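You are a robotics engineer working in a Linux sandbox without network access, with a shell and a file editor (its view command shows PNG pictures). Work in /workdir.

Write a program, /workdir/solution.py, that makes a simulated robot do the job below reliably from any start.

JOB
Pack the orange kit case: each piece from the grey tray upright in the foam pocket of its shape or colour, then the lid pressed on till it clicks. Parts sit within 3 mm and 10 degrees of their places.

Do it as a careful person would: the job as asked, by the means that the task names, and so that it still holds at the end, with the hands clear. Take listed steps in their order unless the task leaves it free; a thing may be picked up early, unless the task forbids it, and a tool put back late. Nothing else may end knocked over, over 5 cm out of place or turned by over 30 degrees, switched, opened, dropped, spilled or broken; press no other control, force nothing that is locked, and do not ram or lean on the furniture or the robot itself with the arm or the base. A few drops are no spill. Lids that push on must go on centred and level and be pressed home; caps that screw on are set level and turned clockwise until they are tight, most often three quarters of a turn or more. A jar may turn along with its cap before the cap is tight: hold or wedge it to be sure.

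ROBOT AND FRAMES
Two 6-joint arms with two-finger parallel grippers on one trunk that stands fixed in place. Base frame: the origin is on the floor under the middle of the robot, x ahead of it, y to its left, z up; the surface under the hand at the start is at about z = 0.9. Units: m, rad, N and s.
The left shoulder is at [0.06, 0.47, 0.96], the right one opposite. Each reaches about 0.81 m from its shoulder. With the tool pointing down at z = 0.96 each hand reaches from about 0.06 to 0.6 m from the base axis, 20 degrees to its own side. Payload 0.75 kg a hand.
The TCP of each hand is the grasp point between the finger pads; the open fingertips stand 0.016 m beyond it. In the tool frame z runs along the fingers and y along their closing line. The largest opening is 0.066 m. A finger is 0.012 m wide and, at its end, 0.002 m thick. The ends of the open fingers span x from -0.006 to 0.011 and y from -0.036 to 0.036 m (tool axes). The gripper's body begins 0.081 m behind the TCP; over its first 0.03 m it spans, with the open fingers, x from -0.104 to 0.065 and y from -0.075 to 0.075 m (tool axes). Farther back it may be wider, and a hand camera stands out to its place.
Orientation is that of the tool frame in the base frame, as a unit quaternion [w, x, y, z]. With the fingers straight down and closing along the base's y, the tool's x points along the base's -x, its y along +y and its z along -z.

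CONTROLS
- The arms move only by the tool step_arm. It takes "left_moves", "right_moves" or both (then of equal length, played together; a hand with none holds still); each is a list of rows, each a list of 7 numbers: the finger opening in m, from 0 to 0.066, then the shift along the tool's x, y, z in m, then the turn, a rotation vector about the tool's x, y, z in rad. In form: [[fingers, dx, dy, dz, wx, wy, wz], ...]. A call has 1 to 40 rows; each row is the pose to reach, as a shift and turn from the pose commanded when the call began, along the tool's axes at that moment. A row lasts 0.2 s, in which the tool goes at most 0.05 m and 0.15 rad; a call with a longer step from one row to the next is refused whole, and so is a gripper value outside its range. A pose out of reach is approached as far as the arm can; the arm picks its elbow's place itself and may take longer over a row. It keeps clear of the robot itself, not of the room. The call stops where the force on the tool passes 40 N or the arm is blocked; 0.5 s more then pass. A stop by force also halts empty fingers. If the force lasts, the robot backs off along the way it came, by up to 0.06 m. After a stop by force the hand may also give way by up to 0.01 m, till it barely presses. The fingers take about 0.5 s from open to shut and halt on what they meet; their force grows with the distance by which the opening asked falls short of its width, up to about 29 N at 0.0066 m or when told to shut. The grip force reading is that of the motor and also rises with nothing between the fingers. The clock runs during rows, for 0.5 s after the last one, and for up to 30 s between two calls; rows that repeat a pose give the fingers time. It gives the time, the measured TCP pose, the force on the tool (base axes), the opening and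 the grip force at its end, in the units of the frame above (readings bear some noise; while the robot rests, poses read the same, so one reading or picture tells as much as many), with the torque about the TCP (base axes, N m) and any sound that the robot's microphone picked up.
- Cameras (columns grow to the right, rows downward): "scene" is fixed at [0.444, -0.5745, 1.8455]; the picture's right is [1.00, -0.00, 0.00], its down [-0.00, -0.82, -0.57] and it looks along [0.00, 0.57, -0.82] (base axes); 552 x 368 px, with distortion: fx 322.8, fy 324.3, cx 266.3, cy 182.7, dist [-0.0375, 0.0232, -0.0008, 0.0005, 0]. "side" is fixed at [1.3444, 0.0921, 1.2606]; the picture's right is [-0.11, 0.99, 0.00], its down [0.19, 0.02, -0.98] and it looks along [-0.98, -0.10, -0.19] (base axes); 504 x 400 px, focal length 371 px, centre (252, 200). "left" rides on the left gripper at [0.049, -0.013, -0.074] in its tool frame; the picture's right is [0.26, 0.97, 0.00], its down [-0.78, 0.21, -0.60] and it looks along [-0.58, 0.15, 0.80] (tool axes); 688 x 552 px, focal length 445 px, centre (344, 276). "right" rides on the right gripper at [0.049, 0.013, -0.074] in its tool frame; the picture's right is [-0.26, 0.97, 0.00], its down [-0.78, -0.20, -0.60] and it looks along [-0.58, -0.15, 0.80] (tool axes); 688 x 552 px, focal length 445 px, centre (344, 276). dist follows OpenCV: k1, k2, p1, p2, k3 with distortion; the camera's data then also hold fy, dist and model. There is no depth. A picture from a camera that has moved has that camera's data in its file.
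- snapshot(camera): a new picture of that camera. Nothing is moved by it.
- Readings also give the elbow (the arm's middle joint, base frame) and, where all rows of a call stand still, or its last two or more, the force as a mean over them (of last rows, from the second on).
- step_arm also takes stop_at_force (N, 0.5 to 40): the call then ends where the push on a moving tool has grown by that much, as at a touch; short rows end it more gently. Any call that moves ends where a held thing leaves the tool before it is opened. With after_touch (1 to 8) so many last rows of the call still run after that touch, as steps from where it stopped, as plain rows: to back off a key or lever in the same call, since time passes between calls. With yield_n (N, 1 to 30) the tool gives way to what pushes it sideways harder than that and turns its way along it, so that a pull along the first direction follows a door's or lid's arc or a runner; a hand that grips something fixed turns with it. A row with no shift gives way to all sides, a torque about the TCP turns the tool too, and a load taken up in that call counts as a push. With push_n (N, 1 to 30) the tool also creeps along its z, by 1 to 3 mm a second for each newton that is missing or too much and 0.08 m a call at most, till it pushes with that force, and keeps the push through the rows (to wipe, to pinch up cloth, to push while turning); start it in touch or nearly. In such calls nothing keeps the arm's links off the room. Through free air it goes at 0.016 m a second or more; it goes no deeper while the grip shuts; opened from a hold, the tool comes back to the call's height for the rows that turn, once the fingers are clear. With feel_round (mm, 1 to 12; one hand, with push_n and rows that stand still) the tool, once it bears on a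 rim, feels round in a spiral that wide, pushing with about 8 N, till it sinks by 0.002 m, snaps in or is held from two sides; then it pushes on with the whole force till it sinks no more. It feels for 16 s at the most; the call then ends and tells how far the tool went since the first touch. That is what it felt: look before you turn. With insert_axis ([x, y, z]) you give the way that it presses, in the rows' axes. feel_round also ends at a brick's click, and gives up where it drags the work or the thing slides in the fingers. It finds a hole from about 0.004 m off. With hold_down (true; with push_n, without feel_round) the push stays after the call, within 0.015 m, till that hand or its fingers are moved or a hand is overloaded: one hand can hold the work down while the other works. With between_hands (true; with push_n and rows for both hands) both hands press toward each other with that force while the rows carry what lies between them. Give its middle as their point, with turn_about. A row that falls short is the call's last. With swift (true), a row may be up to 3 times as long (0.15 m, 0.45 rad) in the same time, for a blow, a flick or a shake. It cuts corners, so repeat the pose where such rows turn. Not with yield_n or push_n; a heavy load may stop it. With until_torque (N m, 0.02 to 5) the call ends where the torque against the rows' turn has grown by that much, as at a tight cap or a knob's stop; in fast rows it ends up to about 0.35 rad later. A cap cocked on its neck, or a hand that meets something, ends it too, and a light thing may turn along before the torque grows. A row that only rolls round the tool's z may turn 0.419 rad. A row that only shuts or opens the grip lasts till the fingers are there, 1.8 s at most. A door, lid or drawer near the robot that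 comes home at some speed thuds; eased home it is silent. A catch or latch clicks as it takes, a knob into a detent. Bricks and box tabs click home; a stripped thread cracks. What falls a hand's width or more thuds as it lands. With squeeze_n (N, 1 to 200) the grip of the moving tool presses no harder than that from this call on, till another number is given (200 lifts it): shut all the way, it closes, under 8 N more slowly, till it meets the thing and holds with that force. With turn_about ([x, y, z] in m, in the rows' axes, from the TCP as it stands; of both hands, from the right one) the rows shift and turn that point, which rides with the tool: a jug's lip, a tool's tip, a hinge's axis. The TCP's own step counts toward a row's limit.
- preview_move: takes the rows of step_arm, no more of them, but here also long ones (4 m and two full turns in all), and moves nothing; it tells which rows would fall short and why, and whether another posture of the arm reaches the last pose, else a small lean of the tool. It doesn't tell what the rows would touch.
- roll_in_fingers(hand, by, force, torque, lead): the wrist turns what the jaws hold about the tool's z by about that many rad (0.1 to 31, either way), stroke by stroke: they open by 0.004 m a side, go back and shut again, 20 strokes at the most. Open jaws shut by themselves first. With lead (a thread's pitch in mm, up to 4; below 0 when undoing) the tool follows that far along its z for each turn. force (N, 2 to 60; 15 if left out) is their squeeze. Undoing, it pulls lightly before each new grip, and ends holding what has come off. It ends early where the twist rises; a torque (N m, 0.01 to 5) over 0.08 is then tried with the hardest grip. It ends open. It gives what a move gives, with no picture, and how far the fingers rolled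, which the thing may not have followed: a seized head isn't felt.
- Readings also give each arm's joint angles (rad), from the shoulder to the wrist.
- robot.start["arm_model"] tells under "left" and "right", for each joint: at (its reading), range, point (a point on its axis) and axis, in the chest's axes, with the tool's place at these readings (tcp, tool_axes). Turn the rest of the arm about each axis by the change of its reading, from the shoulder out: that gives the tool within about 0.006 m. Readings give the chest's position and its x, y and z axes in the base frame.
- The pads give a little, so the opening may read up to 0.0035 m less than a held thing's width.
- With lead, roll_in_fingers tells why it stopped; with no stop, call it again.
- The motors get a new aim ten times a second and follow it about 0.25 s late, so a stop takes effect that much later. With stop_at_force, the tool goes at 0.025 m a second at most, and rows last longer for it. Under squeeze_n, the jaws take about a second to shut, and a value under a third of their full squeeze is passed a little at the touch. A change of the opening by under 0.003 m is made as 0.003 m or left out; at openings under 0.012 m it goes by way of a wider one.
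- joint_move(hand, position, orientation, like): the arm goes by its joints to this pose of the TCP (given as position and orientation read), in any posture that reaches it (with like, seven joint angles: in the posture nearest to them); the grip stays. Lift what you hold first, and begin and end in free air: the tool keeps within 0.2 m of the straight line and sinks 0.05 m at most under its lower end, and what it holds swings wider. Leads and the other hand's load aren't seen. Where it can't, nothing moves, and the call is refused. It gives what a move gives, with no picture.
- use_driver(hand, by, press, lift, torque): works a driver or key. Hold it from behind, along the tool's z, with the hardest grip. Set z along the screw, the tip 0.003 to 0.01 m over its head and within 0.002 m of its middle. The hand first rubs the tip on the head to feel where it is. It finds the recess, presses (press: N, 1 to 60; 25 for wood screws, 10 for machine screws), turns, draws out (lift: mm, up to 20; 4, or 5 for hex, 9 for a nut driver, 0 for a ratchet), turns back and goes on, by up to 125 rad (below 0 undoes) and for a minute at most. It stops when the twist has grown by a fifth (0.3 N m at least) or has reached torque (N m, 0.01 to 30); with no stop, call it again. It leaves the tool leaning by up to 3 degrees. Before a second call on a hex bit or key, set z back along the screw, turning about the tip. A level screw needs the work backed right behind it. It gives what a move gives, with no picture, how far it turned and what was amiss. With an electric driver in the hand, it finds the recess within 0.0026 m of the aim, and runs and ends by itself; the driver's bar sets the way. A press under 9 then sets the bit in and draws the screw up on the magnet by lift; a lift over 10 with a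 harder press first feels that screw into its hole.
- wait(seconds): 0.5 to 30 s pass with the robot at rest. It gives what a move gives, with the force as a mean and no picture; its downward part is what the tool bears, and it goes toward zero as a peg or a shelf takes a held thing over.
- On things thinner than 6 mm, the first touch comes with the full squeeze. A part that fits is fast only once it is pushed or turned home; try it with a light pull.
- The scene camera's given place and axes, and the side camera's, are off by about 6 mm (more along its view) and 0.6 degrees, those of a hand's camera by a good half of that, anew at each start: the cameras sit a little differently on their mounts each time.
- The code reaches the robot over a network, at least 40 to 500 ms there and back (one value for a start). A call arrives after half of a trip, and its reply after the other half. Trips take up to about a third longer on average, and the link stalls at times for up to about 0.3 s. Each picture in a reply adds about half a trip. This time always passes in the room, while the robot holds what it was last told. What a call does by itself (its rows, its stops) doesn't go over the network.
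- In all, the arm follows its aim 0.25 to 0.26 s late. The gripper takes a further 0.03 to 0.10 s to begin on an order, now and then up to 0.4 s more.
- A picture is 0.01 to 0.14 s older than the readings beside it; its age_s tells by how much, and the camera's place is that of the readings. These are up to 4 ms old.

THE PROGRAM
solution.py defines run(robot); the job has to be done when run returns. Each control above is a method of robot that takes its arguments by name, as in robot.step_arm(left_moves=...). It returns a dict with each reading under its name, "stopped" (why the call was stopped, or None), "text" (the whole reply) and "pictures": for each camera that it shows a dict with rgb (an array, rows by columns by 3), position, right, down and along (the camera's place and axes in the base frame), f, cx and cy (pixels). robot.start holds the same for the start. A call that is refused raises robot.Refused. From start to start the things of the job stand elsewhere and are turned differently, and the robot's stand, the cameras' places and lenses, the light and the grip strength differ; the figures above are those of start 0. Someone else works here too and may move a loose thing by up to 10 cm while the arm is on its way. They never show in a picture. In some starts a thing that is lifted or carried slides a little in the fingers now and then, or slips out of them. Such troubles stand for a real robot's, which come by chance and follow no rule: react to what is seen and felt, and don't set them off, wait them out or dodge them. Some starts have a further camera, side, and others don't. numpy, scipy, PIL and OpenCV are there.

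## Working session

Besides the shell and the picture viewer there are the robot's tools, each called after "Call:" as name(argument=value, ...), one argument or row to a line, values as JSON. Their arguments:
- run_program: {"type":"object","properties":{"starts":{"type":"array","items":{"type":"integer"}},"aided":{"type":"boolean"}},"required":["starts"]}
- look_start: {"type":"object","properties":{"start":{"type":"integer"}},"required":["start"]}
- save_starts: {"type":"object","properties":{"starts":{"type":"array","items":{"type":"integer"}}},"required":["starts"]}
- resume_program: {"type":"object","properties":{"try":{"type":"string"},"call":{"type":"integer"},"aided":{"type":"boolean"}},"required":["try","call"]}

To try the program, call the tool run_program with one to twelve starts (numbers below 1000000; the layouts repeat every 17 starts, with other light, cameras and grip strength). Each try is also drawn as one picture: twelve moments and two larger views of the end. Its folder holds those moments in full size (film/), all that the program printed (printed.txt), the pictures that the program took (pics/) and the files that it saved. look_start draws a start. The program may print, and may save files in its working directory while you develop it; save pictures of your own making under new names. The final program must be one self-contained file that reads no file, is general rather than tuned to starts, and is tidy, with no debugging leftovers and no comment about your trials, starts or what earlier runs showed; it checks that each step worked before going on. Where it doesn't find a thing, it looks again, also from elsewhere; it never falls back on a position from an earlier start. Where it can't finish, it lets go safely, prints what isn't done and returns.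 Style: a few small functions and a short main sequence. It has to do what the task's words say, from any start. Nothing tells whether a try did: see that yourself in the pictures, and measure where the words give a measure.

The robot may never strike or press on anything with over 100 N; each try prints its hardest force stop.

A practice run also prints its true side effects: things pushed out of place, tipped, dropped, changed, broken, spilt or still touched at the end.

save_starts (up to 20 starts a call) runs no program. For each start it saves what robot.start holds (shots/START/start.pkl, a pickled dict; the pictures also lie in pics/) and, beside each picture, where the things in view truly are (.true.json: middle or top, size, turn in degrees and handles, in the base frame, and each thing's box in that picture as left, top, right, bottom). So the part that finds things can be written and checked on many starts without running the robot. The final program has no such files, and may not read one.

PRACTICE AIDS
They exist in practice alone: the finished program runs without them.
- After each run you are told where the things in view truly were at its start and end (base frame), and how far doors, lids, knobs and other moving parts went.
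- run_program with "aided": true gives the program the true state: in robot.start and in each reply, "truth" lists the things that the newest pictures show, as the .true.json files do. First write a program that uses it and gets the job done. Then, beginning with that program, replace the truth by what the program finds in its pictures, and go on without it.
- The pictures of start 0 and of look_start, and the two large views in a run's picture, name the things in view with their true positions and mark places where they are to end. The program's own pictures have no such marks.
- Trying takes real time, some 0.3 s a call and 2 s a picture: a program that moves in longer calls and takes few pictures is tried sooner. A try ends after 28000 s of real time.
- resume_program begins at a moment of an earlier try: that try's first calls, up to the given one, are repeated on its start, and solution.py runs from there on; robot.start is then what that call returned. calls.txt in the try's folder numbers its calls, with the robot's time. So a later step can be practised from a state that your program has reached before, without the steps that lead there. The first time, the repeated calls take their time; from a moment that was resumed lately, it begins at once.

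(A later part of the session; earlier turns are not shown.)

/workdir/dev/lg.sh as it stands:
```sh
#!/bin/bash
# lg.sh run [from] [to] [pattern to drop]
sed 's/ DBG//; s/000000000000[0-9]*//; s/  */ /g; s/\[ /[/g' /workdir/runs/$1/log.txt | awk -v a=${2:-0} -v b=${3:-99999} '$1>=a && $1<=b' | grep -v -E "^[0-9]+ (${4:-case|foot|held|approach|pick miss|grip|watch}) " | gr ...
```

Call:
run_program(
  starts=[80,81,82,83,84,85,86,87,88,89,90,91],
)

```text
start 80: the program ran to its end; ended at 1303 s after 519 calls; force stops 0; side effects: none; picture: runs/039_start80/film.png
truly, at the start (base frame, m): trial meter middle [0.446, 0.325, 0.927], turned 64.0 degrees; spare battery pack middle [0.361, 0.151, 0.929], turned 88.0 degrees; sealant bottle middle [0.348, 0.315, 0.93], turned -35.0 degrees; pipe union middle [0.473, 0.187, 0.927], turned -90.0 degrees; pipe union middle [0.378, 0.222, 0.927], turned 170.0 degrees; hot line transmitter middle [0.316, 0.198, 0.926], turned -98.0 degrees; cold line transmitter middle [0.316, 0.381, 0.926], turned -87.0 degrees; radio module middle [0.469, 0.113, 0.93], turned -108.0 degrees; orange case lid middle [0.415, -0.411, 0.936], turned 67.0 degrees; kit goods tray middle [0.425, 0.232, 0.905], turned -90.0 degrees; flash button middle [0.577, -0.643, 0.943], slid to -0.0 (shut 0.0, open 0.002); programmer lid middle [0.65, -0.6, 0.959], turned to -0.0 degrees (shut 0.0, open 105.0); board programmer middle [0.635, -0.6, 0.927], turned -90.0 degrees; printed meter cover middle [0.665, 0.123, 0.928], turned 2.0 degrees
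truly, at the end (base frame, m): trial meter middle [0.504, -0.031, 0.933], turned -90.0 degrees; spare battery pack middle [0.503, -0.123, 0.935], turned 90.0 degrees; sealant bottle middle [0.503, -0.17, 0.936], turned -65.0 degrees; pipe union middle [0.436, 0.01, 0.933], turned -106.0 degrees; pipe union middle [0.435, -0.037, 0.933], turned 138.0 degrees; hot line transmitter middle [0.434, -0.084, 0.936], turned -158.0 degrees; cold line transmitter middle [0.434, -0.127, 0.936], turned 140.0 degrees; radio module middle [0.435, -0.171, 0.936], turned -180.0 degrees; orange case lid middle [0.465, -0.08, 0.96], turned 90.0 degrees; failed resin print middle [0.577, 0.564, 0.917], turned -65.0 degrees; back nuts drawer middle [0.618, 0.7, 1.027], slid to 0.0 (shut 0.0, open 0.105); spacers drawer middle [0.618, 0.7, 0.973], slid to 0.0 (shut 0.0, open 0.105); programmer lid middle [0.65, -0.6, 0.959], turned to -0.0 degrees (shut 0.0, open 105.0); board programmer middle [0.635, -0.6, 0.927], turned -90.0 degrees; spare drawer middle [0.618, 0.7, 0.919], slid to 0.0 (shut 0.0, open 0.105); olives drawer middle [0.618, 0.8, 1.027], slid to 0.0 (shut 0.0, open 0.105)
truly, parts that move: flash button slides from 0 (shut) to 2 (open) mm: -0 at the start, -0 to -0 on the way, -0 at the end; programmer lid turns from 0 (shut) to 105 (open) degrees: -0 at the start, -0 to -0 on the way, -0 at the end; back nuts drawer slides from 0 (shut) to 105 (open) mm: 0 at the start, 0 to 0 on the way, 0 at the end; spacers drawer slides from 0 (shut) to 105 (open) mm: 0 at the start, 0 to 0 on the way, 0 at the end; spare drawer slides from 0 (shut) to 105 (open) mm: 0 at the start, 0 to 0 on the way, 0 at the end; hand pump plunger slides from 0 (shut) to 35 (open) mm: -0 at the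 start, -0 to -0 on the way, -0 at the end; olives drawer slides from 0 (shut) to 105 (open) mm: 0 at the start, 0 to 0 on the way, 0 at the end; brass union nut turns from 0 (shut) to 360 (open) degrees: 0 at the start, 0 to 0 on the way, 0 at the end
The case is packed and its lid has clicked shut.
calls 519 real 1914

start 81: the program ran to its end; ended at 942 s after 384 calls; force stops 0; side effects: none; picture: runs/039_start81/film.png
truly, at the start (base frame, m): trial meter middle [0.535, 0.394, 0.927], turned -87.0 degrees; spare battery pack middle [0.479, 0.329, 0.929], turned 36.0 degrees; sealant bottle middle [0.428, 0.277, 0.93], turned -55.0 degrees; pipe union middle [0.427, 0.199, 0.927], turned -43.0 degrees; pipe union middle [0.502, 0.194, 0.927], turned 74.0 degrees; hot line transmitter middle [0.49, 0.281, 0.93], turned -175.0 degrees; cold line transmitter middle [0.573, 0.278, 0.93], turned -78.0 degrees; radio module middle [0.481, 0.414, 0.93], turned 104.0 degrees; orange case lid middle [0.496, -0.325, 0.936], turned -166.0 degrees; kit goods tray middle [0.494, 0.322, 0.905], turned -87.0 degrees; orange kit case middle [0.565, 0.02, 0.915], turned -90.0 degrees
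truly, at the end (base frame, m): trial meter middle [0.57, 0.063, 0.933], turned -90.0 degrees; spare battery pack middle [0.569, -0.027, 0.935], turned -89.0 degrees; sealant bottle middle [0.57, -0.074, 0.936], turned -83.0 degrees; pipe union middle [0.501, 0.058, 0.933], turned -43.0 degrees; pipe union middle [0.5, 0.106, 0.933], turned 60.0 degrees; hot line transmitter middle [0.501, 0.011, 0.936], turned 170.0 degrees; cold line transmitter middle [0.502, -0.032, 0.936], turned -94.0 degrees; radio module middle [0.503, -0.075, 0.936], turned 91.0 degrees; orange case lid middle [0.532, 0.015, 0.96], turned -90.0 degrees; kit goods tray middle [0.494, 0.322, 0.905], turned -87.0 degrees
truly, parts that move: flash button slides from 0 (shut) to 2 (open) mm: -0 at the start, -0 to -0 on the way, -0 at the end; programmer lid turns from 0 (shut) to 105 (open) degrees: -0 at the start, -0 to -0 on the way, -0 at the end; brass union nut turns from 0 (shut) to 360 (open) degrees: 0 at the start, 0 to 0 on the way, 0 at the end; meter power button slides from 0 (shut) to 1 (open) mm: -0 at the start, -0 to -0 on the way, -0 at the end; hand pump plunger slides from 0 (shut) to 35 (open) mm: -0 at the start, -0 to -0 on the way, -0 at the end
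The case is packed and its lid has clicked shut.
calls 384 real 1592

start 82: the program ran to its end; ended at 1324 s after 436 calls; force stops 0; side effects: none; picture: runs/039_start82/film.png
truly, at the start (base frame, m): trial meter middle [0.588, 0.323, 0.927], turned 99.0 degrees; spare battery pack middle [0.564, 0.138, 0.929], turned 140.0 degrees; sealant bottle middle [0.479, 0.357, 0.93], turned -84.0 degrees; pipe union middle [0.596, 0.217, 0.927], turned 93.0 degrees; pipe union middle [0.487, 0.185, 0.927], turned -94.0 degrees; hot line transmitter middle [0.547, 0.226, 0.93], turned -123.0 degrees; cold line transmitter middle [0.484, 0.302, 0.93], turned -84.0 degrees; radio module middle [0.5, 0.135, 0.93], turned -165.0 degrees; orange case lid middle [0.57, -0.385, 0.936], turned 86.0 degrees; orange kit case middle [0.615, -0.08, 0.915], turned -90.0 degrees; kit goods tray middle [0.538, 0.247, 0.905], turned -84.0 degrees
truly, at the end (base frame, m): trial meter middle [0.619, -0.036, 0.933], turned 90.0 degrees; spare battery pack middle [0.617, -0.126, 0.935], turned -90.0 degrees; sealant bottle middle [0.618, -0.175, 0.936], turned -99.0 degrees; pipe union middle [0.549, 0.006, 0.933], turned 93.0 degrees; pipe union middle [0.549, -0.042, 0.933], turned -50.0 degrees; hot line transmitter middle [0.549, -0.088, 0.936], turned -152.0 degrees; cold line transmitter middle [0.55, -0.132, 0.936], turned -114.0 degrees; radio module middle [0.551, -0.175, 0.936], turned -90.0 degrees; orange case lid middle [0.58, -0.085, 0.96], turned 90.0 degrees
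truly, parts that move: brass union nut turns from 0 (shut) to 360 (open) degrees: 0 at the start, 0 to 0 on the way, 0 at the end; programmer lid turns from 0 (shut) to 105 (open) degrees: -0 at the start, -0 to -0 on the way, -0 at the end; flash button slides from 0 (shut) to 2 (open) mm: -0 at the start, -0 to -0 on the way, -0 at the end; left double base unit door turns from 0 (shut) to 108 (open) degrees: 0 at the start, 0 to 0 on the way, 0 at the end; meter power button slides from 0 (shut) to 1 (open) mm: -0 at the start, -0 to -0 on the way, -0 at the end
The case is packed and its lid has clicked shut.
calls 436 real 1996

start 83: the program ran to its end; ended at 1167 s after 382 calls; force stops 0; side effects: none; picture: runs/039_start83/film.png
truly, at the start (base frame, m): trial meter middle [0.47, 0.302, 0.927], turned -90.0 degrees; spare battery pack middle [0.356, 0.157, 0.929], turned 155.0 degrees; sealant bottle middle [0.363, 0.362, 0.93], turned -134.0 degrees; pipe union middle [0.397, 0.29, 0.927], turned -160.0 degrees; pipe union middle [0.425, 0.202, 0.927], turned -173.0 degrees; hot line transmitter middle [0.466, 0.149, 0.93], turned 11.0 degrees; cold line transmitter middle [0.531, 0.204, 0.927], turned -20.0 degrees; radio module middle [0.533, 0.136, 0.928], turned -150.0 degrees; orange case lid middle [0.46, -0.337, 0.938], turned -2.0 degrees; kit goods tray middle [0.425, 0.232, 0.905], turned -90.0 degrees; orange kit case middle [0.465, -0.08, 0.915], turned -90.0 degrees; printed meter cover middle [0.665, 0.123, 0.928], turned 2.0 degrees; display lens middle [0.628, -0.238, 0.904], turned 145.0 degrees
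truly, at the end (base frame, m): trial meter middle [0.502, -0.032, 0.933], turned -90.0 degrees; spare battery pack middle [0.502, -0.122, 0.935], turned 90.0 degrees; sealant bottle middle [0.502, -0.17, 0.936], turned -165.0 degrees; pipe union middle [0.435, 0.01, 0.933], turned -177.0 degrees; pipe union middle [0.435, -0.039, 0.933], turned 171.0 degrees; hot line transmitter middle [0.435, -0.085, 0.936], turned 27.0 degrees; cold line transmitter middle [0.436, -0.127, 0.936], turned -97.0 degrees; radio module middle [0.434, -0.171, 0.936], turned 180.0 degrees; orange case lid middle [0.465, -0.08, 0.96], turned 90.0 degrees; flash button middle [0.577, -0.643, 0.943], slid to -0.0 (shut 0.0, open 0.002); failed resin print middle [0.577, 0.564, 0.917], turned -65.0 degrees; programmer lid middle [0.649, -0.6, 0.959], turned to -0.0 degrees (shut 0.0, open 105.0); board programmer middle [0.635, -0.6, 0.927], turned -90.0 degrees; kit goods tray middle [0.425, 0.232, 0.905], turned -90.0 degrees
truly, parts that move: spare drawer slides from 0 (shut) to 105 (open) mm: 0 at the start, 0 to 0 on the way, 0 at the end; programmer lid turns from 0 (shut) to 105 (open) degrees: -0 at the start, -0 to -0 on the way, -0 at the end; brass union nut turns from 0 (shut) to 360 (open) degrees: 0 at the start, 0 to 0 on the way, 0 at the end; flash button slides from 0 (shut) to 2 (open) mm: -0 at the start, -0 to -0 on the way, -0 at the end; logger rocker switch turns from -11 (shut) to 11 (open) degrees: -11 at the start, -11 to -11 on the way, -11 at the end; back nuts drawer slides from 0 (shut) to 105 (open) mm: 0 at the start, 0 to 0 on the way, 0 at the end; board test button slides from 0 (shut) to 0 (open) mm: -0 at the start, -0 to -0 on the way, -0 at the end
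The case is packed and its lid has clicked shut.
calls 382 real 1825

start 84: the program ran to its end; ended at 960 s after 344 calls; force stops 0; side effects: none; picture: runs/039_start84/film.png
truly, at the start (base frame, m): trial meter middle [0.454, 0.376, 0.927], turned 52.0 degrees; spare battery pack middle [0.369, 0.195, 0.929], turned -76.0 degrees; sealant bottle middle [0.356, 0.34, 0.93], turned -174.0 degrees; pipe union middle [0.473, 0.237, 0.927], turned -90.0 degrees; pipe union middle [0.396, 0.279, 0.927], turned -81.0 degrees; hot line transmitter middle [0.483, 0.171, 0.93], turned -169.0 degrees; cold line transmitter middle [0.44, 0.172, 0.93], turned 69.0 degrees; radio module middle [0.285, 0.212, 0.911], turned 180.0 degrees; orange case lid middle [0.41, -0.36, 0.936], turned 91.0 degrees; kit goods tray middle [0.425, 0.282, 0.905], turned -90.0 degrees; flash button middle [0.577, -0.593, 0.943], slid to -0.0 (shut 0.0, open 0.002); printed meter cover middle [0.665, 0.173, 0.928], turned 2.0 degrees; programmer lid middle [0.65, -0.55, 0.959], turned to -0.0 degrees (shut 0.0, open 105.0); board programmer middle [0.635, -0.55, 0.927], turned -90.0 degrees; orange kit case middle [0.465, -0.03, 0.915], turned -90.0 degrees; failed resin print middle [0.577, 0.614, 0.917], turned -65.0 degrees
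truly, at the end (base frame, m): trial meter middle [0.503, 0.018, 0.933], turned 90.0 degrees; spare battery pack middle [0.503, -0.073, 0.935], turned -90.0 degrees; sealant bottle middle [0.503, -0.12, 0.936], turned 157.0 degrees; pipe union middle [0.435, 0.01, 0.933], turned -106.0 degrees; pipe union middle [0.436, 0.058, 0.933], turned -97.0 degrees; hot line transmitter middle [0.436, -0.036, 0.936], turned 128.0 degrees; cold line transmitter middle [0.436, -0.078, 0.936], turned -7.0 degrees; radio module middle [0.435, -0.12, 0.936], turned 0.0 degrees; orange case lid middle [0.465, -0.031, 0.96], turned 90.0 degrees; failed resin print middle [0.577, 0.614, 0.917], turned -65.0 degrees; kit goods tray middle [0.425, 0.282, 0.905], turned -90.0 degrees; back nuts drawer middle [0.618, 0.75, 1.027], slid to 0.0 (shut 0.0, open 0.105); programmer lid middle [0.65, -0.55, 0.959], turned to -0.0 degrees (shut 0.0, open 105.0); board programmer middle [0.635, -0.55, 0.927], turned -90.0 degrees; hand pump plunger middle [0.666, -0.71, 1.022], slid to -0.0 (shut 0.0, open 0.035)
truly, parts that move: flash button slides from 0 (shut) to 2 (open) mm: -0 at the start, -0 to -0 on the way, -0 at the end; programmer lid turns from 0 (shut) to 105 (open) degrees: -0 at the start, -0 to -0 on the way, -0 at the end; back nuts drawer slides from 0 (shut) to 105 (open) mm: 0 at the start, 0 to 0 on the way, 0 at the end; hand pump plunger slides from 0 (shut) to 35 (open) mm: -0 at the start, -0 to -0 on the way, -0 at the end; brass union nut turns from 0 (shut) to 360 (open) degrees: 0 at the start, 0 to 0 on the way, 0 at the end; logger rocker switch turns from -11 (shut) to 11 (open) degrees: -11 at the start, -11 to -11 on the way, -11 at the end; meter power button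 slides from 0 (shut) to 1 (open) mm: -0 at the start, -0 to -0 on the way, -0 at the end; board test button slides from 0 (shut) to 0 (open) mm: -0 at the start, -0 to -0 on the way, -0 at the end
The case is packed and its lid has clicked shut.
calls 344 real 1667

start 85: the program ran to its end; ended at 950 s after 338 calls; force stops 0; side effects: none; picture: runs/039_start85/film.png
truly, at the start (base frame, m): trial meter middle [0.52, 0.402, 0.927], turned -90.0 degrees; spare battery pack middle [0.423, 0.212, 0.929], turned 16.0 degrees; sealant bottle middle [0.364, 0.484, 0.926], turned 164.0 degrees; pipe union middle [0.488, 0.303, 0.927], turned 18.0 degrees; pipe union middle [0.425, 0.36, 0.927], turned 96.0 degrees; hot line transmitter middle [0.523, 0.246, 0.93], turned 139.0 degrees; cold line transmitter middle [0.461, 0.458, 0.93], turned 98.0 degrees; radio module middle [0.43, 0.41, 0.93], turned 149.0 degrees; orange case lid middle [0.541, -0.264, 0.938], turned 63.0 degrees; kit goods tray middle [0.475, 0.332, 0.905], turned -90.0 degrees; failed resin print middle [0.627, 0.664, 0.917], turned -65.0 degrees; flash button middle [0.627, -0.543, 0.943], slid to -0.0 (shut 0.0, open 0.002); programmer lid middle [0.7, -0.5, 0.959], turned to -0.0 degrees (shut 0.0, open 105.0); printed meter cover middle [0.715, 0.223, 0.928], turned 3.0 degrees
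truly, at the end (base frame, m): trial meter middle [0.554, 0.067, 0.933], turned -90.0 degrees; spare battery pack middle [0.554, -0.023, 0.935], turned -90.0 degrees; sealant bottle middle [0.553, -0.071, 0.936], turned 44.0 degrees; pipe union middle [0.485, 0.062, 0.933], turned -12.0 degrees; pipe union middle [0.485, 0.109, 0.933], turned 66.0 degrees; hot line transmitter middle [0.486, 0.015, 0.936], turned 124.0 degrees; cold line transmitter middle [0.485, -0.029, 0.936], turned 4.0 degrees; radio module middle [0.485, -0.07, 0.936], turned -179.0 degrees; orange case lid middle [0.515, 0.019, 0.96], turned 90.0 degrees; kit goods tray middle [0.475, 0.332, 0.905], turned -90.0 degrees; flash button middle [0.627, -0.543, 0.943], slid to -0.0 (shut 0.0, open 0.002); failed resin print middle [0.627, 0.664, 0.917], turned -65.0 degrees
truly, parts that move: flash button slides from 0 (shut) to 2 (open) mm: -0 at the start, -0 to -0 on the way, -0 at the end; programmer lid turns from 0 (shut) to 105 (open) degrees: -0 at the start, -0 to -0 on the way, -0 at the end; brass union nut turns from 0 (shut) to 360 (open) degrees: 0 at the start, 0 to 0 on the way, 0 at the end; meter power button slides from 0 (shut) to 1 (open) mm: -0 at the start, -0 to -0 on the way, -0 at the end; top tool drawer slides from 0 (shut) to 475 (open) mm: 0 at the start, 0 to 0 on the way, 0 at the end; spare drawer slides from 0 (shut) to 105 (open) mm: 0 at the start, 0 to 0 on the way, 0 at the end; spacers drawer slides from 0 (shut) to 105 (open) mm: 0 at the start, 0 to 0 on the way, 0 at the end; back nuts drawer slides from 0 (shut) to 105 (open) mm: 0 at the start, 0 to 0 on the way, 0 at the end
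The case is packed and its lid has clicked shut.
calls 338 real 1455

start 86: the program ran to its end; ended at 1018 s after 366 calls; force stops 0; side effects: none; picture: runs/039_start86/film.png
truly, at the start (base frame, m): trial meter middle [0.516, 0.344, 0.927], turned -87.0 degrees; spare battery pack middle [0.405, 0.222, 0.929], turned -94.0 degrees; sealant bottle middle [0.438, 0.372, 0.93], turned 92.0 degrees; pipe union middle [0.525, 0.196, 0.927], turned 115.0 degrees; pipe union middle [0.466, 0.17, 0.927], turned -90.0 degrees; hot line transmitter middle [0.469, 0.286, 0.93], turned -94.0 degrees; cold line transmitter middle [0.468, 0.228, 0.93], turned -55.0 degrees; radio module middle [0.58, 0.286, 0.926], turned 94.0 degrees; orange case lid middle [0.575, -0.343, 0.938], turned -178.0 degrees; kit goods tray middle [0.474, 0.272, 0.905], turned -87.0 degrees; orange kit case middle [0.515, -0.03, 0.915], turned -90.0 degrees; printed meter cover middle [0.715, 0.173, 0.928], turned 2.0 degrees; failed resin print middle [0.627, 0.614, 0.917], turned -65.0 degrees
truly, at the end (base frame, m): trial meter middle [0.551, 0.017, 0.933], turned -91.0 degrees; spare battery pack middle [0.55, -0.074, 0.935], turned -91.0 degrees; sealant bottle middle [0.549, -0.122, 0.936], turned 46.0 degrees; pipe union middle [0.483, 0.06, 0.933], turned 100.0 degrees; pipe union middle [0.482, 0.011, 0.933], turned -106.0 degrees; hot line transmitter middle [0.482, -0.034, 0.936], turned -92.0 degrees; cold line transmitter middle [0.482, -0.078, 0.936], turned -25.0 degrees; radio module middle [0.481, -0.121, 0.936], turned 90.0 degrees; orange case lid middle [0.513, -0.031, 0.96], turned -91.0 degrees; failed resin print middle [0.627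, 0.614, 0.917], turned -65.0 degrees; kit goods tray middle [0.474, 0.272, 0.905], turned -87.0 degrees
truly, parts that move: flash button slides from 0 (shut) to 2 (open) mm: -0 at the start, -0 to -0 on the way, -0 at the end; board test button slides from 0 (shut) to 0 (open) mm: -0 at the start, -0 to -0 on the way, -0 at the end; programmer lid turns from 0 (shut) to 105 (open) degrees: -0 at the start, -0 to -0 on the way, -0 at the end; brass union nut turns from 0 (shut) to 360 (open) degrees: 0 at the start, 0 to 0 on the way, 0 at the end; back nuts drawer slides from 0 (shut) to 105 (open) mm: 0 at the start, 0 to 0 on the way, 0 at the end; spacers drawer slides from 0 (shut) to 105 (open) mm: 0 at the start, 0 to 0 on the way, 0 at the end; spare drawer slides from 0 (shut) to 105 (open) mm: 0 at the start, 0 to 0 on the way, 0 at the end; top tool drawer slides from 0 (shut) to 475 (open) mm: 0 at the start, 0 to 0 on the way, 0 at the end
The case is packed and its lid has clicked shut.
calls 366 real 1630

start 87: the program ran to its end; ended at 1079 s after 357 calls; force stops 0; side effects: none; picture: runs/039_start87/film.png
truly, at the start (base frame, m): trial meter middle [0.525, 0.254, 0.927], turned -91.0 degrees; spare battery pack middle [0.403, 0.063, 0.929], turned 70.0 degrees; sealant bottle middle [0.462, 0.293, 0.93], turned 57.0 degrees; pipe union middle [0.481, 0.168, 0.927], turned -175.0 degrees; pipe union middle [0.458, 0.237, 0.927], turned 94.0 degrees; hot line transmitter middle [0.494, 0.107, 0.93], turned 5.0 degrees; cold line transmitter middle [0.366, 0.136, 0.926], turned -179.0 degrees; radio module middle [0.409, 0.128, 0.93], turned 99.0 degrees; orange case lid middle [0.448, -0.398, 0.936], turned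 86.0 degrees; orange kit case middle [0.515, -0.13, 0.915], turned -90.0 degrees; kit goods tray middle [0.479, 0.184, 0.905], turned -91.0 degrees; back nuts drawer middle [0.668, 0.65, 1.027], slid to 0.0 (shut 0.0, open 0.105); brass back nut middle [0.668, 0.654, 1.017], turned 6.0 degrees
truly, at the end (base frame, m): trial meter middle [0.552, -0.083, 0.933], turned -90.0 degrees; spare battery pack middle [0.552, -0.174, 0.935], turned 89.0 degrees; sealant bottle middle [0.552, -0.221, 0.936], turned 26.0 degrees; pipe union middle [0.484, -0.088, 0.933], turned 108.0 degrees; pipe union middle [0.484, -0.041, 0.933], turned 55.0 degrees; hot line transmitter middle [0.484, -0.134, 0.936], turned -69.0 degrees; cold line transmitter middle [0.484, -0.177, 0.936], turned -178.0 degrees; radio module middle [0.484, -0.22, 0.936], turned 90.0 degrees; orange case lid middle [0.514, -0.131, 0.96], turned 90.0 degrees; failed resin print middle [0.627, 0.514, 0.917], turned -65.0 degrees; back nuts drawer middle [0.668, 0.65, 1.027], slid to 0.0 (shut 0.0, open 0.105); spacers drawer middle [0.668, 0.65, 0.973], slid to 0.0 (shut 0.0, open 0.105)
truly, parts that move: back nuts drawer slides from 0 (shut) to 105 (open) mm: 0 at the start, 0 to 0 on the way, 0 at the end; spacers drawer slides from 0 (shut) to 105 (open) mm: 0 at the start, 0 to 0 on the way, 0 at the end; brass union nut turns from 0 (shut) to 360 (open) degrees: 0 at the start, 0 to 0 on the way, 0 at the end; flash button slides from 0 (shut) to 2 (open) mm: -0 at the start, -0 to -0 on the way, -0 at the end; spare drawer slides from 0 (shut) to 105 (open) mm: 0 at the start, 0 to 0 on the way, 0 at the end; olives drawer slides from 0 (shut) to 105 (open) mm: 0 at the start, 0 to 0 on the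 way, 0 at the end; rotors drawer slides from 0 (shut) to 105 (open) mm: 0 at the start, 0 to 0 on the way, 0 at the end; programmer lid turns from 0 (shut) to 105 (open) degrees: -0 at the start, -0 to -0 on the way, -0 at the end
The case is packed and its lid has clicked shut.
calls 357 real 1841

start 88: the program ran to its end; ended at 846 s after 347 calls; force stops 0; side effects: none; picture: runs/039_start88/film.png
truly, at the start (base frame, m): trial meter middle [0.52, 0.352, 0.927], turned -90.0 degrees; spare battery pack middle [0.557, 0.119, 0.925], turned -10.0 degrees; sealant bottle middle [0.427, 0.397, 0.93], turned -90.0 degrees; pipe union middle [0.488, 0.258, 0.927], turned 106.0 degrees; pipe union middle [0.483, 0.164, 0.927], turned -161.0 degrees; hot line transmitter middle [0.582, 0.175, 0.926], turned -132.0 degrees; cold line transmitter middle [0.407, 0.12, 0.926], turned 25.0 degrees; radio module middle [0.366, 0.199, 0.926], turned -105.0 degrees; orange case lid middle [0.556, -0.313, 0.938], turned -55.0 degrees; kit goods tray middle [0.475, 0.282, 0.905], turned -90.0 degrees; orange kit case middle [0.515, -0.03, 0.915], turned -90.0 degrees; printed meter cover middle [0.715, 0.173, 0.928], turned 2.0 degrees
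truly, at the end (base frame, m): trial meter middle [0.552, 0.018, 0.933], turned -91.0 degrees; spare battery pack middle [0.55, -0.071, 0.935], turned -90.0 degrees; sealant bottle middle [0.551, -0.119, 0.936], turned -135.0 degrees; pipe union middle [0.482, 0.013, 0.933], turned 86.0 degrees; pipe union middle [0.482, 0.061, 0.933], turned -176.0 degrees; hot line transmitter middle [0.482, -0.033, 0.936], turned -146.0 degrees; cold line transmitter middle [0.483, -0.076, 0.936], turned 11.0 degrees; radio module middle [0.484, -0.118, 0.936], turned -90.0 degrees; orange case lid middle [0.513, -0.03, 0.96], turned 90.0 degrees; flash button middle [0.627, -0.593, 0.943], slid to -0.0 (shut 0.0, open 0.002); failed resin print middle [0.627, 0.614, 0.917], turned -65.0 degrees; kit goods tray middle [0.475, 0.282, 0.905], turned -90.0 degrees
truly, parts that move: flash button slides from 0 (shut) to 2 (open) mm: -0 at the start, -0 to -0 on the way, -0 at the end; meter power button slides from 0 (shut) to 1 (open) mm: -0 at the start, -0 to -0 on the way, -0 at the end; programmer lid turns from 0 (shut) to 105 (open) degrees: -0 at the start, -0 to -0 on the way, -0 at the end; hand pump plunger slides from 0 (shut) to 35 (open) mm: -0 at the start, -0 to -0 on the way, -0 at the end; red vent tap turns from 0 (shut) to 90 (open) degrees: 90 at the start, 90 to 90 on the way, 90 at the end; brass union nut turns from 0 (shut) to 360 (open) degrees: 0 at the start, 0 to 0 on the way, 0 at the end; logger rocker switch turns from -11 (shut) to 11 (open) degrees: -11 at the start, -11 to -11 on the way, -11 at the end; board test button slides from 0 (shut) to 0 (open) mm: -0 at the start, -0 to -0 on the way, -0 at the end
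The case is packed and its lid has clicked shut.
calls 347 real 1341

start 89: the program ran to its end; ended at 1232 s after 464 calls; force stops 0; side effects: none; picture: runs/039_start89/film.png
truly, at the start (base frame, m): trial meter middle [0.48, 0.276, 0.927], turned 103.0 degrees; spare battery pack middle [0.414, 0.339, 0.929], turned -90.0 degrees; sealant bottle middle [0.497, 0.397, 0.926], turned -110.0 degrees; pipe union middle [0.404, 0.4, 0.923], turned -81.0 degrees; pipe union middle [0.314, 0.393, 0.923], turned 126.0 degrees; hot line transmitter middle [0.426, 0.172, 0.93], turned -171.0 degrees; cold line transmitter middle [0.408, 0.29, 0.93], turned 144.0 degrees; radio module middle [0.419, 0.064, 0.926], turned 134.0 degrees; orange case lid middle [0.504, -0.355, 0.938], turned -41.0 degrees; kit goods tray middle [0.425, 0.232, 0.905], turned -90.0 degrees; failed resin print middle [0.577, 0.564, 0.917], turned -65.0 degrees; flash button middle [0.577, -0.643, 0.943], slid to -0.0 (shut 0.0, open 0.002); printed meter cover middle [0.68, 0.113, 0.928], turned 2.0 degrees; programmer lid middle [0.65, -0.6, 0.959], turned to -0.0 degrees (shut 0.0, open 105.0); board programmer middle [0.635, -0.6, 0.927], turned -90.0 degrees; brass union nut middle [0.741, 0.158, 0.926], turned to 0.0 degrees (shut 0.0, open 360.0)
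truly, at the end (base frame, m): trial meter middle [0.502, -0.034, 0.933], turned 90.0 degrees; spare battery pack middle [0.502, -0.124, 0.935], turned -90.0 degrees; sealant bottle middle [0.502, -0.172, 0.936], turned -139.0 degrees; pipe union middle [0.434, 0.009, 0.933], turned -111.0 degrees; pipe union middle [0.435, -0.04, 0.933], turned 81.0 degrees; hot line transmitter middle [0.435, -0.086, 0.936], turned -169.0 degrees; cold line transmitter middle [0.434, -0.129, 0.936], turned 50.0 degrees; radio module middle [0.435, -0.172, 0.936], turned -179.0 degrees; orange case lid middle [0.464, -0.081, 0.96], turned 90.0 degrees; flash button middle [0.577, -0.643, 0.943], slid to -0.0 (shut 0.0, open 0.002); failed resin print middle [0.577, 0.564, 0.917], turned -65.0 degrees; programmer lid middle [0.65, -0.6, 0.959], turned to -0.0 degrees (shut 0.0, open 105.0); board programmer middle [0.635, -0.6, 0.927], turned -90.0 degrees; kit goods tray middle [0.425, 0.232, 0.905], turned -90.0 degrees
truly, parts that move: flash button slides from 0 (shut) to 2 (open) mm: -0 at the start, -0 to -0 on the way, -0 at the end; programmer lid turns from 0 (shut) to 105 (open) degrees: -0 at the start, -0 to -0 on the way, -0 at the end; brass union nut turns from 0 (shut) to 360 (open) degrees: 0 at the start, 0 to 0 on the way, 0 at the end; logger rocker switch turns from -11 (shut) to 11 (open) degrees: -11 at the start, -11 to -11 on the way, -11 at the end; spacers drawer slides from 0 (shut) to 105 (open) mm: 0 at the start, 0 to 0 on the way, 0 at the end; spare drawer slides from 0 (shut) to 105 (open) mm: 0 at the start, 0 to 0 on the way, 0 at the end; back nuts drawer slides from 0 (shut) to 105 (open) mm: 0 at the start, 0 to 0 on the way, 0 at the end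; hand pump plunger slides from 0 (shut) to 35 (open) mm: -0 at the start, -0 to -0 on the way, -0 at the end
The case is packed and its lid has clicked shut.
calls 464 real 2002

start 90: the program ran to its end; ended at 1484 s after 599 calls; force stops 1, the hardest at 41 N; side effects: none; picture: runs/039_start90/film.png
truly, at the start (base frame, m): trial meter middle [0.488, 0.325, 0.927], turned -70.0 degrees; spare battery pack middle [0.367, 0.203, 0.929], turned 31.0 degrees; sealant bottle middle [0.472, 0.447, 0.926], turned -97.0 degrees; pipe union middle [0.428, 0.202, 0.927], turned 171.0 degrees; pipe union middle [0.399, 0.264, 0.927], turned -139.0 degrees; hot line transmitter middle [0.497, 0.18, 0.93], turned 74.0 degrees; cold line transmitter middle [0.421, 0.363, 0.93], turned 147.0 degrees; radio module middle [0.314, 0.227, 0.926], turned -15.0 degrees; orange case lid middle [0.476, -0.306, 0.938], turned 61.0 degrees; kit goods tray middle [0.425, 0.282, 0.905], turned -90.0 degrees; flash button middle [0.577, -0.593, 0.943], slid to -0.0 (shut 0.0, open 0.002); programmer lid middle [0.65, -0.55, 0.959], turned to -0.0 degrees (shut 0.0, open 105.0); orange kit case middle [0.465, -0.03, 0.915], turned -90.0 degrees; board programmer middle [0.635, -0.55, 0.927], turned -90.0 degrees; printed meter cover middle [0.684, 0.197, 0.928], turned 3.0 degrees
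truly, at the end (base frame, m): trial meter middle [0.464, -0.025, 0.933], turned -95.0 degrees; spare battery pack middle [0.458, -0.113, 0.935], turned -95.0 degrees; sealant bottle middle [0.454, -0.162, 0.936], turned -148.0 degrees; pipe union middle [0.401, 0.022, 0.933], turned 160.0 degrees; pipe union middle [0.397, -0.024, 0.933], turned -144.0 degrees; hot line transmitter middle [0.392, -0.07, 0.936], turned 59.0 degrees; cold line transmitter middle [0.389, -0.112, 0.936], turned 128.0 degrees; radio module middle [0.386, -0.155, 0.936], turned -95.0 degrees; orange case lid middle [0.423, -0.069, 0.96], turned 85.0 degrees; flash button middle [0.577, -0.593, 0.943], slid to -0.0 (shut 0.0, open 0.002); failed resin print middle [0.577, 0.614, 0.917], turned -65.0 degrees; programmer lid middle [0.65, -0.55, 0.959], turned to -0.0 degrees (shut 0.0, open 105.0); board programmer middle [0.635, -0.55, 0.927], turned -90.0 degrees; hand pump plunger middle [0.666, -0.71, 1.022], slid to -0.0 (shut 0.0, open 0.035)
truly, parts that move: flash button slides from 0 (shut) to 2 (open) mm: -0 at the start, -0 to -0 on the way, -0 at the end; programmer lid turns from 0 (shut) to 105 (open) degrees: -0 at the start, -0 to -0 on the way, -0 at the end; hand pump plunger slides from 0 (shut) to 35 (open) mm: -0 at the start, -0 to -0 on the way, -0 at the end; back nuts drawer slides from 0 (shut) to 105 (open) mm: 0 at the start, 0 to 0 on the way, 0 at the end; brass union nut turns from 0 (shut) to 360 (open) degrees: 0 at the start, 0 to 0 on the way, 0 at the end; meter power button slides from 0 (shut) to 1 (open) mm: -0 at the start, -0 to -0 on the way, -0 at the end
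The case is packed and its lid has clicked shut.
calls 599 real 2311

start 91: the program ran to its end; ended at 999 s after 370 calls; force stops 0; side effects: none; picture: runs/039_start91/film.png
truly, at the start (base frame, m): trial meter middle [0.47, 0.302, 0.927], turned -90.0 degrees; spare battery pack middle [0.387, 0.107, 0.929], turned 168.0 degrees; sealant bottle middle [0.349, 0.309, 0.93], turned -19.0 degrees; pipe union middle [0.499, 0.177, 0.927], turned -7.0 degrees; pipe union middle [0.484, 0.108, 0.927], turned 170.0 degrees; hot line transmitter middle [0.318, 0.181, 0.926], turned -140.0 degrees; cold line transmitter middle [0.344, 0.446, 0.912], turned -10.0 degrees; radio module middle [0.397, 0.155, 0.93], turned 87.0 degrees; orange case lid middle [0.511, -0.382, 0.938], turned 19.0 degrees; kit goods tray middle [0.425, 0.232, 0.905], turned -90.0 degrees; orange kit case middle [0.465, -0.08, 0.915], turned -90.0 degrees; flash button middle [0.577, -0.643, 0.943], slid to -0.0 (shut 0.0, open 0.002); printed meter cover middle [0.665, 0.123, 0.928], turned 3.0 degrees; programmer lid middle [0.65, -0.6, 0.959], turned to -0.0 degrees (shut 0.0, open 105.0); board programmer middle [0.635, -0.6, 0.927], turned -90.0 degrees
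truly, at the end (base frame, m): trial meter middle [0.503, -0.034, 0.933], turned -90.0 degrees; spare battery pack middle [0.503, -0.124, 0.935], turned 90.0 degrees; sealant bottle middle [0.502, -0.172, 0.936], turned -48.0 degrees; pipe union middle [0.434, -0.039, 0.933], turned -37.0 degrees; pipe union middle [0.433, 0.009, 0.933], turned -180.0 degrees; hot line transmitter middle [0.433, -0.086, 0.936], turned 175.0 degrees; cold line transmitter middle [0.434, -0.128, 0.936], turned -116.0 degrees; radio module middle [0.434, -0.171, 0.936], turned 90.0 degrees; orange case lid middle [0.464, -0.082, 0.96], turned 90.0 degrees; failed resin print middle [0.577, 0.564, 0.917], turned -65.0 degrees; programmer lid middle [0.65, -0.6, 0.959], turned to -0.0 degrees (shut 0.0, open 105.0); board programmer middle [0.635, -0.6, 0.927], turned -90.0 degrees; kit goods tray middle [0.425, 0.232, 0.905], turned -90.0 degrees
truly, parts that move: flash button slides from 0 (shut) to 2 (open) mm: -0 at the start, -0 to -0 on the way, -0 at the end; programmer lid turns from 0 (shut) to 105 (open) degrees: -0 at the start, -0 to -0 on the way, -0 at the end; back nuts drawer slides from 0 (shut) to 105 (open) mm: 0 at the start, 0 to 0 on the way, 0 at the end; brass union nut turns from 0 (shut) to 360 (open) degrees: 0 at the start, 0 to 0 on the way, 0 at the end; board test button slides from 0 (shut) to 0 (open) mm: -0 at the start, -0 to -0 on the way, -0 at the end; left double base unit door turns from 0 (shut) to 108 (open) degrees: 0 at the start, 0 to 0 on the way, 0 at the end; hand pump plunger slides from 0 (shut) to 35 (open) mm: -0 at the start, -0 to -0 on the way, -0 at the end; red vent tap turns from 0 (shut) to 90 (open) degrees: 90 at the start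, 90 to 90 on the way, 90 at the end
The case is packed and its lid has clicked shut.
calls 370 real 1505
```

```bash
cd /workdir/dev; rm -rf ../src_039; cp -r ../src ../src_039; cat > ev.sh <<'E'
#!/bin/bash
# events of a batch
for d in /workdir/runs/$1_*; do echo "== $(basename $d): $(sed 's/ DBG//' $d/log.txt | awk '/STOP/{s=$0; sub(/.*hand\): /,"",s); printf "%s STOP(%s) ",$1,substr(s,1,18); next} / lost | no plan | not there | far slid | gone |Interrupted|REFUSED|heard/{printf "%s %s %s %s; ",$1,$2,$3,substr($4,1,6)} / hop /{h++} END{printf " hops=%d",h}')"; done
E
chmod +x ev.sh; ./ev.sh 039
```

```text
== 039_start80: 63 gone cold transm; 105 not there batter; 156 gone cold transm; 218 not there cold; 229 not there cold; 235 not there cold; 241 not there cold; 253 not there cold; 261 not there cold; 265 not there cold; 280 not there union; 331 not there cold; 337 not there cold; 347 not there cold; 368 not there cold; 390 not there cold; 396 not there cold; 417 gone cold transm; 447 not there cold; 514 heard: snap ;  hops=13
== 039_start81: 79 gone sealant 0.12; 224 not there radio; 379 heard: snap ;  hops=13
== 039_start82: 104 STOP(it sank and bears ) 116 gone radio 0.13; 124 far slid 0.59; 308 gone union 0.1; 431 heard: snap ;  hops=15
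== 039_start83: 68 far slid 0.49; 377 heard: snap ;  hops=13
== 039_start84: 206 not there radio; 339 heard: snap ;  hops=12
== 039_start85: 83 far slid 0.64; 101 far slid 0.86; 166 far slid 0.62; 333 heard: snap ;  hops=11
== 039_start86: 107 far slid 0.6; 115 far slid 0.55; 122 STOP(it sank and bears ) 267 STOP(it sank and bears ) 361 heard: snap ;  hops=12
== 039_start87: 238 not there radio; 352 heard: snap ;  hops=11
== 039_start88: 72 STOP(it sank and bears ) 253 STOP(it sank and bears ) 342 heard: snap ;  hops=11
== 039_start89: 48 gone radio 0.18; 133 far slid 0.66; 343 far slid 0.84; 346 far slid 0.73; 459 heard: snap ;  hops=17
== 039_start90: 231 STOP(the held thing lef) 231 heard: thud ; 232 lost radio ; 299 lost radio ; 560 STOP(the force on the t) 592 heard: snap ;  hops=17
== 039_start91: 67 gone battery 0.18; 293 STOP(the held thing lef) 293 heard: thud ; 294 lost cold transm; 365 heard: snap ;  hops=13
```

```bash
cd /workdir/dev; ./lg.sh 039_start90 500 600 xx | cut -c1-150; ./lg.sh 039_start80 50 470 | grep cold | head -40 | cut -c1-130
```

```text
500 held lid 0.12 0.24 98 [-1.2 -0.5 0.8 1.7 -2.2 4.8]
504 set down [1.7 -0.4 5.9]
508 locate lid 0.52 317 False [483.4 -286.9 948.7] 6.6
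510 locate lid 0.74 404 True [483.3 -287.3 950.1] 6.8
510 hop lid right slant 20 0.014 4.9 True [462. -40.5]
512 approach 0.49 174 [-0.6 -1. -0.3 0.2 1.3 -0. ]
514 pick miss [1.6 1.3 0.4]
515 grip 0.0152 0.014 29.9 [1.5 1.3 0.2]
517 held lid 0.28 0.28 96 [-0.3 -0.1 -0. -0.2 0. -0.5]
519 case 0.59 959 0.59 959 [0. -0.2 0.6 -3. -5.6 -0.8]
524 watch 0.75 0.75 434 [0.1 0.3 0.2 -1.1 0.6 0.1]
524 rim [3.3 -4.5 64.7] [64.9 61.2 68.2 64.5]
524 case 0.54 598 0.53 599 [0. -0.3 0. -0.1 0.3 -0.1]
528 watch 0.63 0.63 411 [0.9 0.6 -0.1 -0.4 1. -0.4]
528 rim [-3.6 -3.2 40.2] [35.1 40.6 39.8 45.2]
528 case 0.66 256 0.65 256 [0.2 0.4 0.1 0.8 -7.1 -3.4]
530 watch 0.65 0.65 419 [-0. -0.8 0.1 -0.3 -0.1 0.1]
530 rim [-3.5 -4.9 42. ] [33.2 42.2 41.7 50.8]
530 case 0.66 283 0.65 283 [-0. -0.6 -0.1 -0.3 -1.4 -1.7]
532 watch 0.66 0.66 424 [0.8 1. 0.2 0.3 1. 0.1]
532 rim [-0.8 0.8 26.5] [30. 30. 23. 23.]
532 case 0.47 374 0.47 377 [0.1 -0.5 0.1 1.3 -0.5 -5.1]
533 press 10 [4.3 3.7 8.7] [0.2 -0.2 -0.1 -0.2 -0.1 -0. ] False
534 press 15 [1.6 1. 11.2] [0. -0. -0. -0.5 -0.9 0.2] False
535 press 20 [4.3 3.4 16. ] [0. -0. -0. -0.6 -1. 0.2] False
536 press 25 [0.7 2.3 19. ] [-0.1 0.1 -0.1 -0.6 -1.1 0.2] False
537 press 30 [4.7 3.8 26. ] [-0.2 0.2 -0. -0.7 -1.2 0.1] False
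538 press 35 [6.5 5.7 33.9] [-0.2 0.2 0. -0.8 -1.2 -1.1] False
539 press 40 [2.1 2.9 33.8] [-0.2 0.2 0. -0.9 -1.3 -1.3] False
542 watch 0.74 0.74 438 [0.4 -0.2 -0. 0.2 0.4 1.3]
542 rim [0.9 -0.3 71. ] [71.4 71.6 70.4 70.5]
542 case 0.53 645 0.53 644 [0.4 0. 0.1 -0.1 -0.4 -7.2]
546 watch 0.71 0.71 424 [4.8 -2.3 -0.2 2.8 5.7 -1.3]
546 rim [-4.6 1.3 29.8] [35.9 30.4 29.2 23.8]
546 case 0.48 494 0.48 494 [0.3 -0.4 -0.1 -1.1 0.9 -2.4]
548 watch 0.63 0.49 444 [3.9 -3.9 -0.2 3. 3.8 -0.2]
548 rim [6.4 -5.3 26.6] [29.9 30.5 22.7 23.3]
548 case 0.65 415 0.65 415 [-0.3 -0.4 -0.9 -3.6 5.6 -0.4]
550 watch 0.65 0.65 421 [3.2 -2.6 -0.8 4.4 3.5 -0.6]
550 rim [20.5 -13.4 25.9] [29.3 29.1 22.7 22.5]
550 case 0.24 272 0.26 270 [-0.1 -0. 0.1 -2.5 -5.7 -0.4]
550 case 0.72 317 0.72 316 [-0. 0.1 -2.3 -12.6 -7.5 0.1]
552 watch 0.76 0.76 298 [3.6 -2.9 -1. 3.1 4. 1.3]
552 rim [20. -13.7 26.2] [29.9 29.3 23.1 22.4]
552 case 0.67 271 0.66 271 [-0.1 -0. -1.5 -5.3 -7.2 0.1]
554 watch 0.75 0.75 253 [1.4 -0.3 -0.7 0.4 2.1 1.8]
554 rim [10.4 -15.1 26.2] [29.6 29.5 23. 22.9]
554 case 0.55 250 0.56 249 [0.1 -0. -1. -4. -5.9 0.3]
555 press 10 [3.2 -0.1 11.7] [0.1 0. -0.5 -0.6 -0. 0.2] False
556 press 15 [2.1 -0.3 18.4] [0. 0.1 -0.6 -0.6 -0.1 0. ] False
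557 press 20 [1.5 -1.2 22.3] [0.1 0. -0.8 -0.8 -0.1 0. ] False
558 press 25 [1.9 -1. 29. ] [-0.2 0.4 -0.8 -1.6 -0.1 -1.7] False
559 press 30 [0. -2.6 33.3] [-0.3 0.5 -0.5 -1.6 -0.2 -1.9] False
560 STOP step_arm stopped in row 3 (right hand): the force on the tool passed its limit at 41 N (the readings are from after the stop); the commanded 
563 watch 0.74 0.74 234 [0.4 -0.3 0.6 0.4 0.2 2.2]
563 rim [19.1 -20.7 41.5] [41.4 40.1 42.9 41.6]
563 case 0.55 311 0.55 313 [-0. 0. -0.1 -0.5 -1.2 0. ]
565 watch 0.75 0.75 269 [0.1 0.6 -0.1 0.4 0.2 -0.3]
565 rim [12.7 -5.4 36.2] [29.9 37.9 34.5 42.6]
565 case 0.62 277 0.62 277 [-0. 0. 0. -2. 0.2 0.2]
567 watch 0.72 0.72 263 [2.3 3.1 -0.5 -5.1 2.7 0.7]
567 rim [10.5 -8.4 30.3] [30.1 30.4 30.2 30.5]
567 case 0.78 238 0.78 238 [-0. 0. -0. -11. 1. 0.3]
569 watch 0.55 0.55 208 [2. 2.1 -0.4 -2. 2.3 0.1]
569 rim [1.1 -14.5 32.9] [30.9 32. 33.8 34.8]
569 case 0.51 177 0.52 177 [-0.1 0. 0. 0.1 -0.2 -0.2]
571 watch 0.53 0.53 202 [2.6 2.1 -0.1 -2.6 2.7 0.1]
571 rim [0.8 -13.2 29.5] [29.7 30. 28.9 29.3]
571 case 0.51 176 0.51 176 [-0.1 0. 0. 0.1 0.1 -0.1]
573 watch 0.55 0.55 210 [-1.1 -1.9 0.1 2.2 -1.4 -0.1]
573 rim [0. -2.3 26.1] [22.5 29.6 22.5 29.6]
573 case 0.86 116 0.86 116 [-0.2 0. 0.1 0.4 -0.1 -0.6]
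574 press 10 [-0.8 -0.2 12.2] [0.1 -0.1 -0. 0.1 0. -0. ] False
575 press 15 [-1.2 -0.9 14.9] [0. 0. -0. -0. -0.1 -0.1] False
576 press 20 [-2.8 -1.3 17.6] [0.1 -0.2 -0. 0.1 0. -0. ] False
577 press 25 [-2. -2.6 22.2] [-0. -0.2 -0. 0.2 0. -0. ] False
578 press 30 [-1.3 -0.4 31.8] [-0. -0.2 -0. 0.3 -0.1 -0.1] False
579 press 35 [-3.2 -2.2 33.1] [-0. -0.3 -0. 0.4 0. -0.1] False
580 press 40 [-3.2 -3.2 37.5] [-0. -0.3 -0. 0.4 0. -0.1] False
583 watch 0.73 0.73 222 [0.2 0.6 0.1 -0.6 0.5 0.9]
583 rim [19. -14.8 53. ] [52.7 50.7 55.2 53.3]
583 case 0.8 288 0.8 288 [-0.1 0. 0.1 -0.1 -0.3 0.3]
587 watch 0.76 0.76 222 [-0.1 -0.1 0. -0.3 -0.2 -0.3]
587 rim [2.8 -2.8 41.5] [41.7 49.4 33.5 41.3]
587 case 0.8 230 0.8 230 [0.1 0. 0. -0.5 0.2 0.4]
589 watch 0.57 0.57 222 [-1.6 1.3 0.3 -0.7 -2.2 -0.4]
589 rim [0.6 1.5 24.1] [23.4 24.4 23.8 24.9]
589 case 0.8 116 0.8 116 [-0.1 -0. 0.1 0.6 0. -0.3]
590 press 10 [2. 2.7 9.3] [0. 0. -0. -0. -0.2 -0. ] False
591 press 15 [-0.8 -0.4 8.3] [0.1 -0.2 -0. -0.1 -0.2 -0. ] False
592 heard: snap
592 press 20 [-1.5 -1.7 13.6] [-0.1 0.1 0. 0.1 0.2 -1.2] True
599 The case is packed and its lid has clicked shut.
63 gone cold transmitter 0.17 165
101 found cold transmitter [436.5 -133.9 949.2] 176 0.53 90
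156 gone cold transmitter 0.21 189
192 found cold transmitter [406.7 -141.5 937. ] 174 0.48 199
218 not there cold transmitter
227 found cold transmitter [426.2 -131.1 932.7] 60 0.48 191
229 not there cold transmitter
233 found cold transmitter [424. -135. 939.] 131 0.49 225
235 not there cold transmitter
239 found cold transmitter [438.2 -134.7 949.1] 170 0.53 128
241 not there cold transmitter
251 found cold transmitter [433.1 -131.3 947.9] 171 0.53 128
253 not there cold transmitter
259 found cold transmitter [437. -117.4 932.7] 82 0.45 118
261 not there cold transmitter
263 found cold transmitter [420.1 -129.5 934.1] 142 0.42 187
265 not there cold transmitter
267 found cold transmitter [424.4 -129.1 936.2] 118 0.43 215
331 not there cold transmitter
335 found cold transmitter [448.5 -103.4 963.9] 47 0.43 228
337 not there cold transmitter
345 found cold transmitter [407.6 -124.1 940.2] 174 0.43 202
347 not there cold transmitter
362 found cold transmitter [499.7 -29.8 961.8] 65 0.49 119
364 other cold transmitter 0.21 225 0.6 74 [26.7 63.9 -155.8 7.9 58.5 -39.3]
364 locate cold transmitter 0.6 74 False [510.7 29.6 927.3] 110.1
368 not there cold transmitter
388 found cold transmitter [425.7 -146.8 937.3] 67 0.44 135
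390 not there cold transmitter
394 found cold transmitter [503.9 -51.1 966.3] 80 0.43 206
396 not there cold transmitter
400 found cold transmitter [433.4 -103.1 955.6] 51 0.43 170
417 gone cold transmitter 0.18 231
445 found cold transmitter [422.4 -132.7 934.7] 126 0.47 202
447 not there cold transmitter
459 found cold transmitter [319.4 382. 925.6] 1 0.8 251
462 locate cold transmitter 0.57 259 True [318.8 376.8 927.5] 0.0
462 hop cold transmitter left slant 45 0.021 7.9 True [435.2 -132.3]
```

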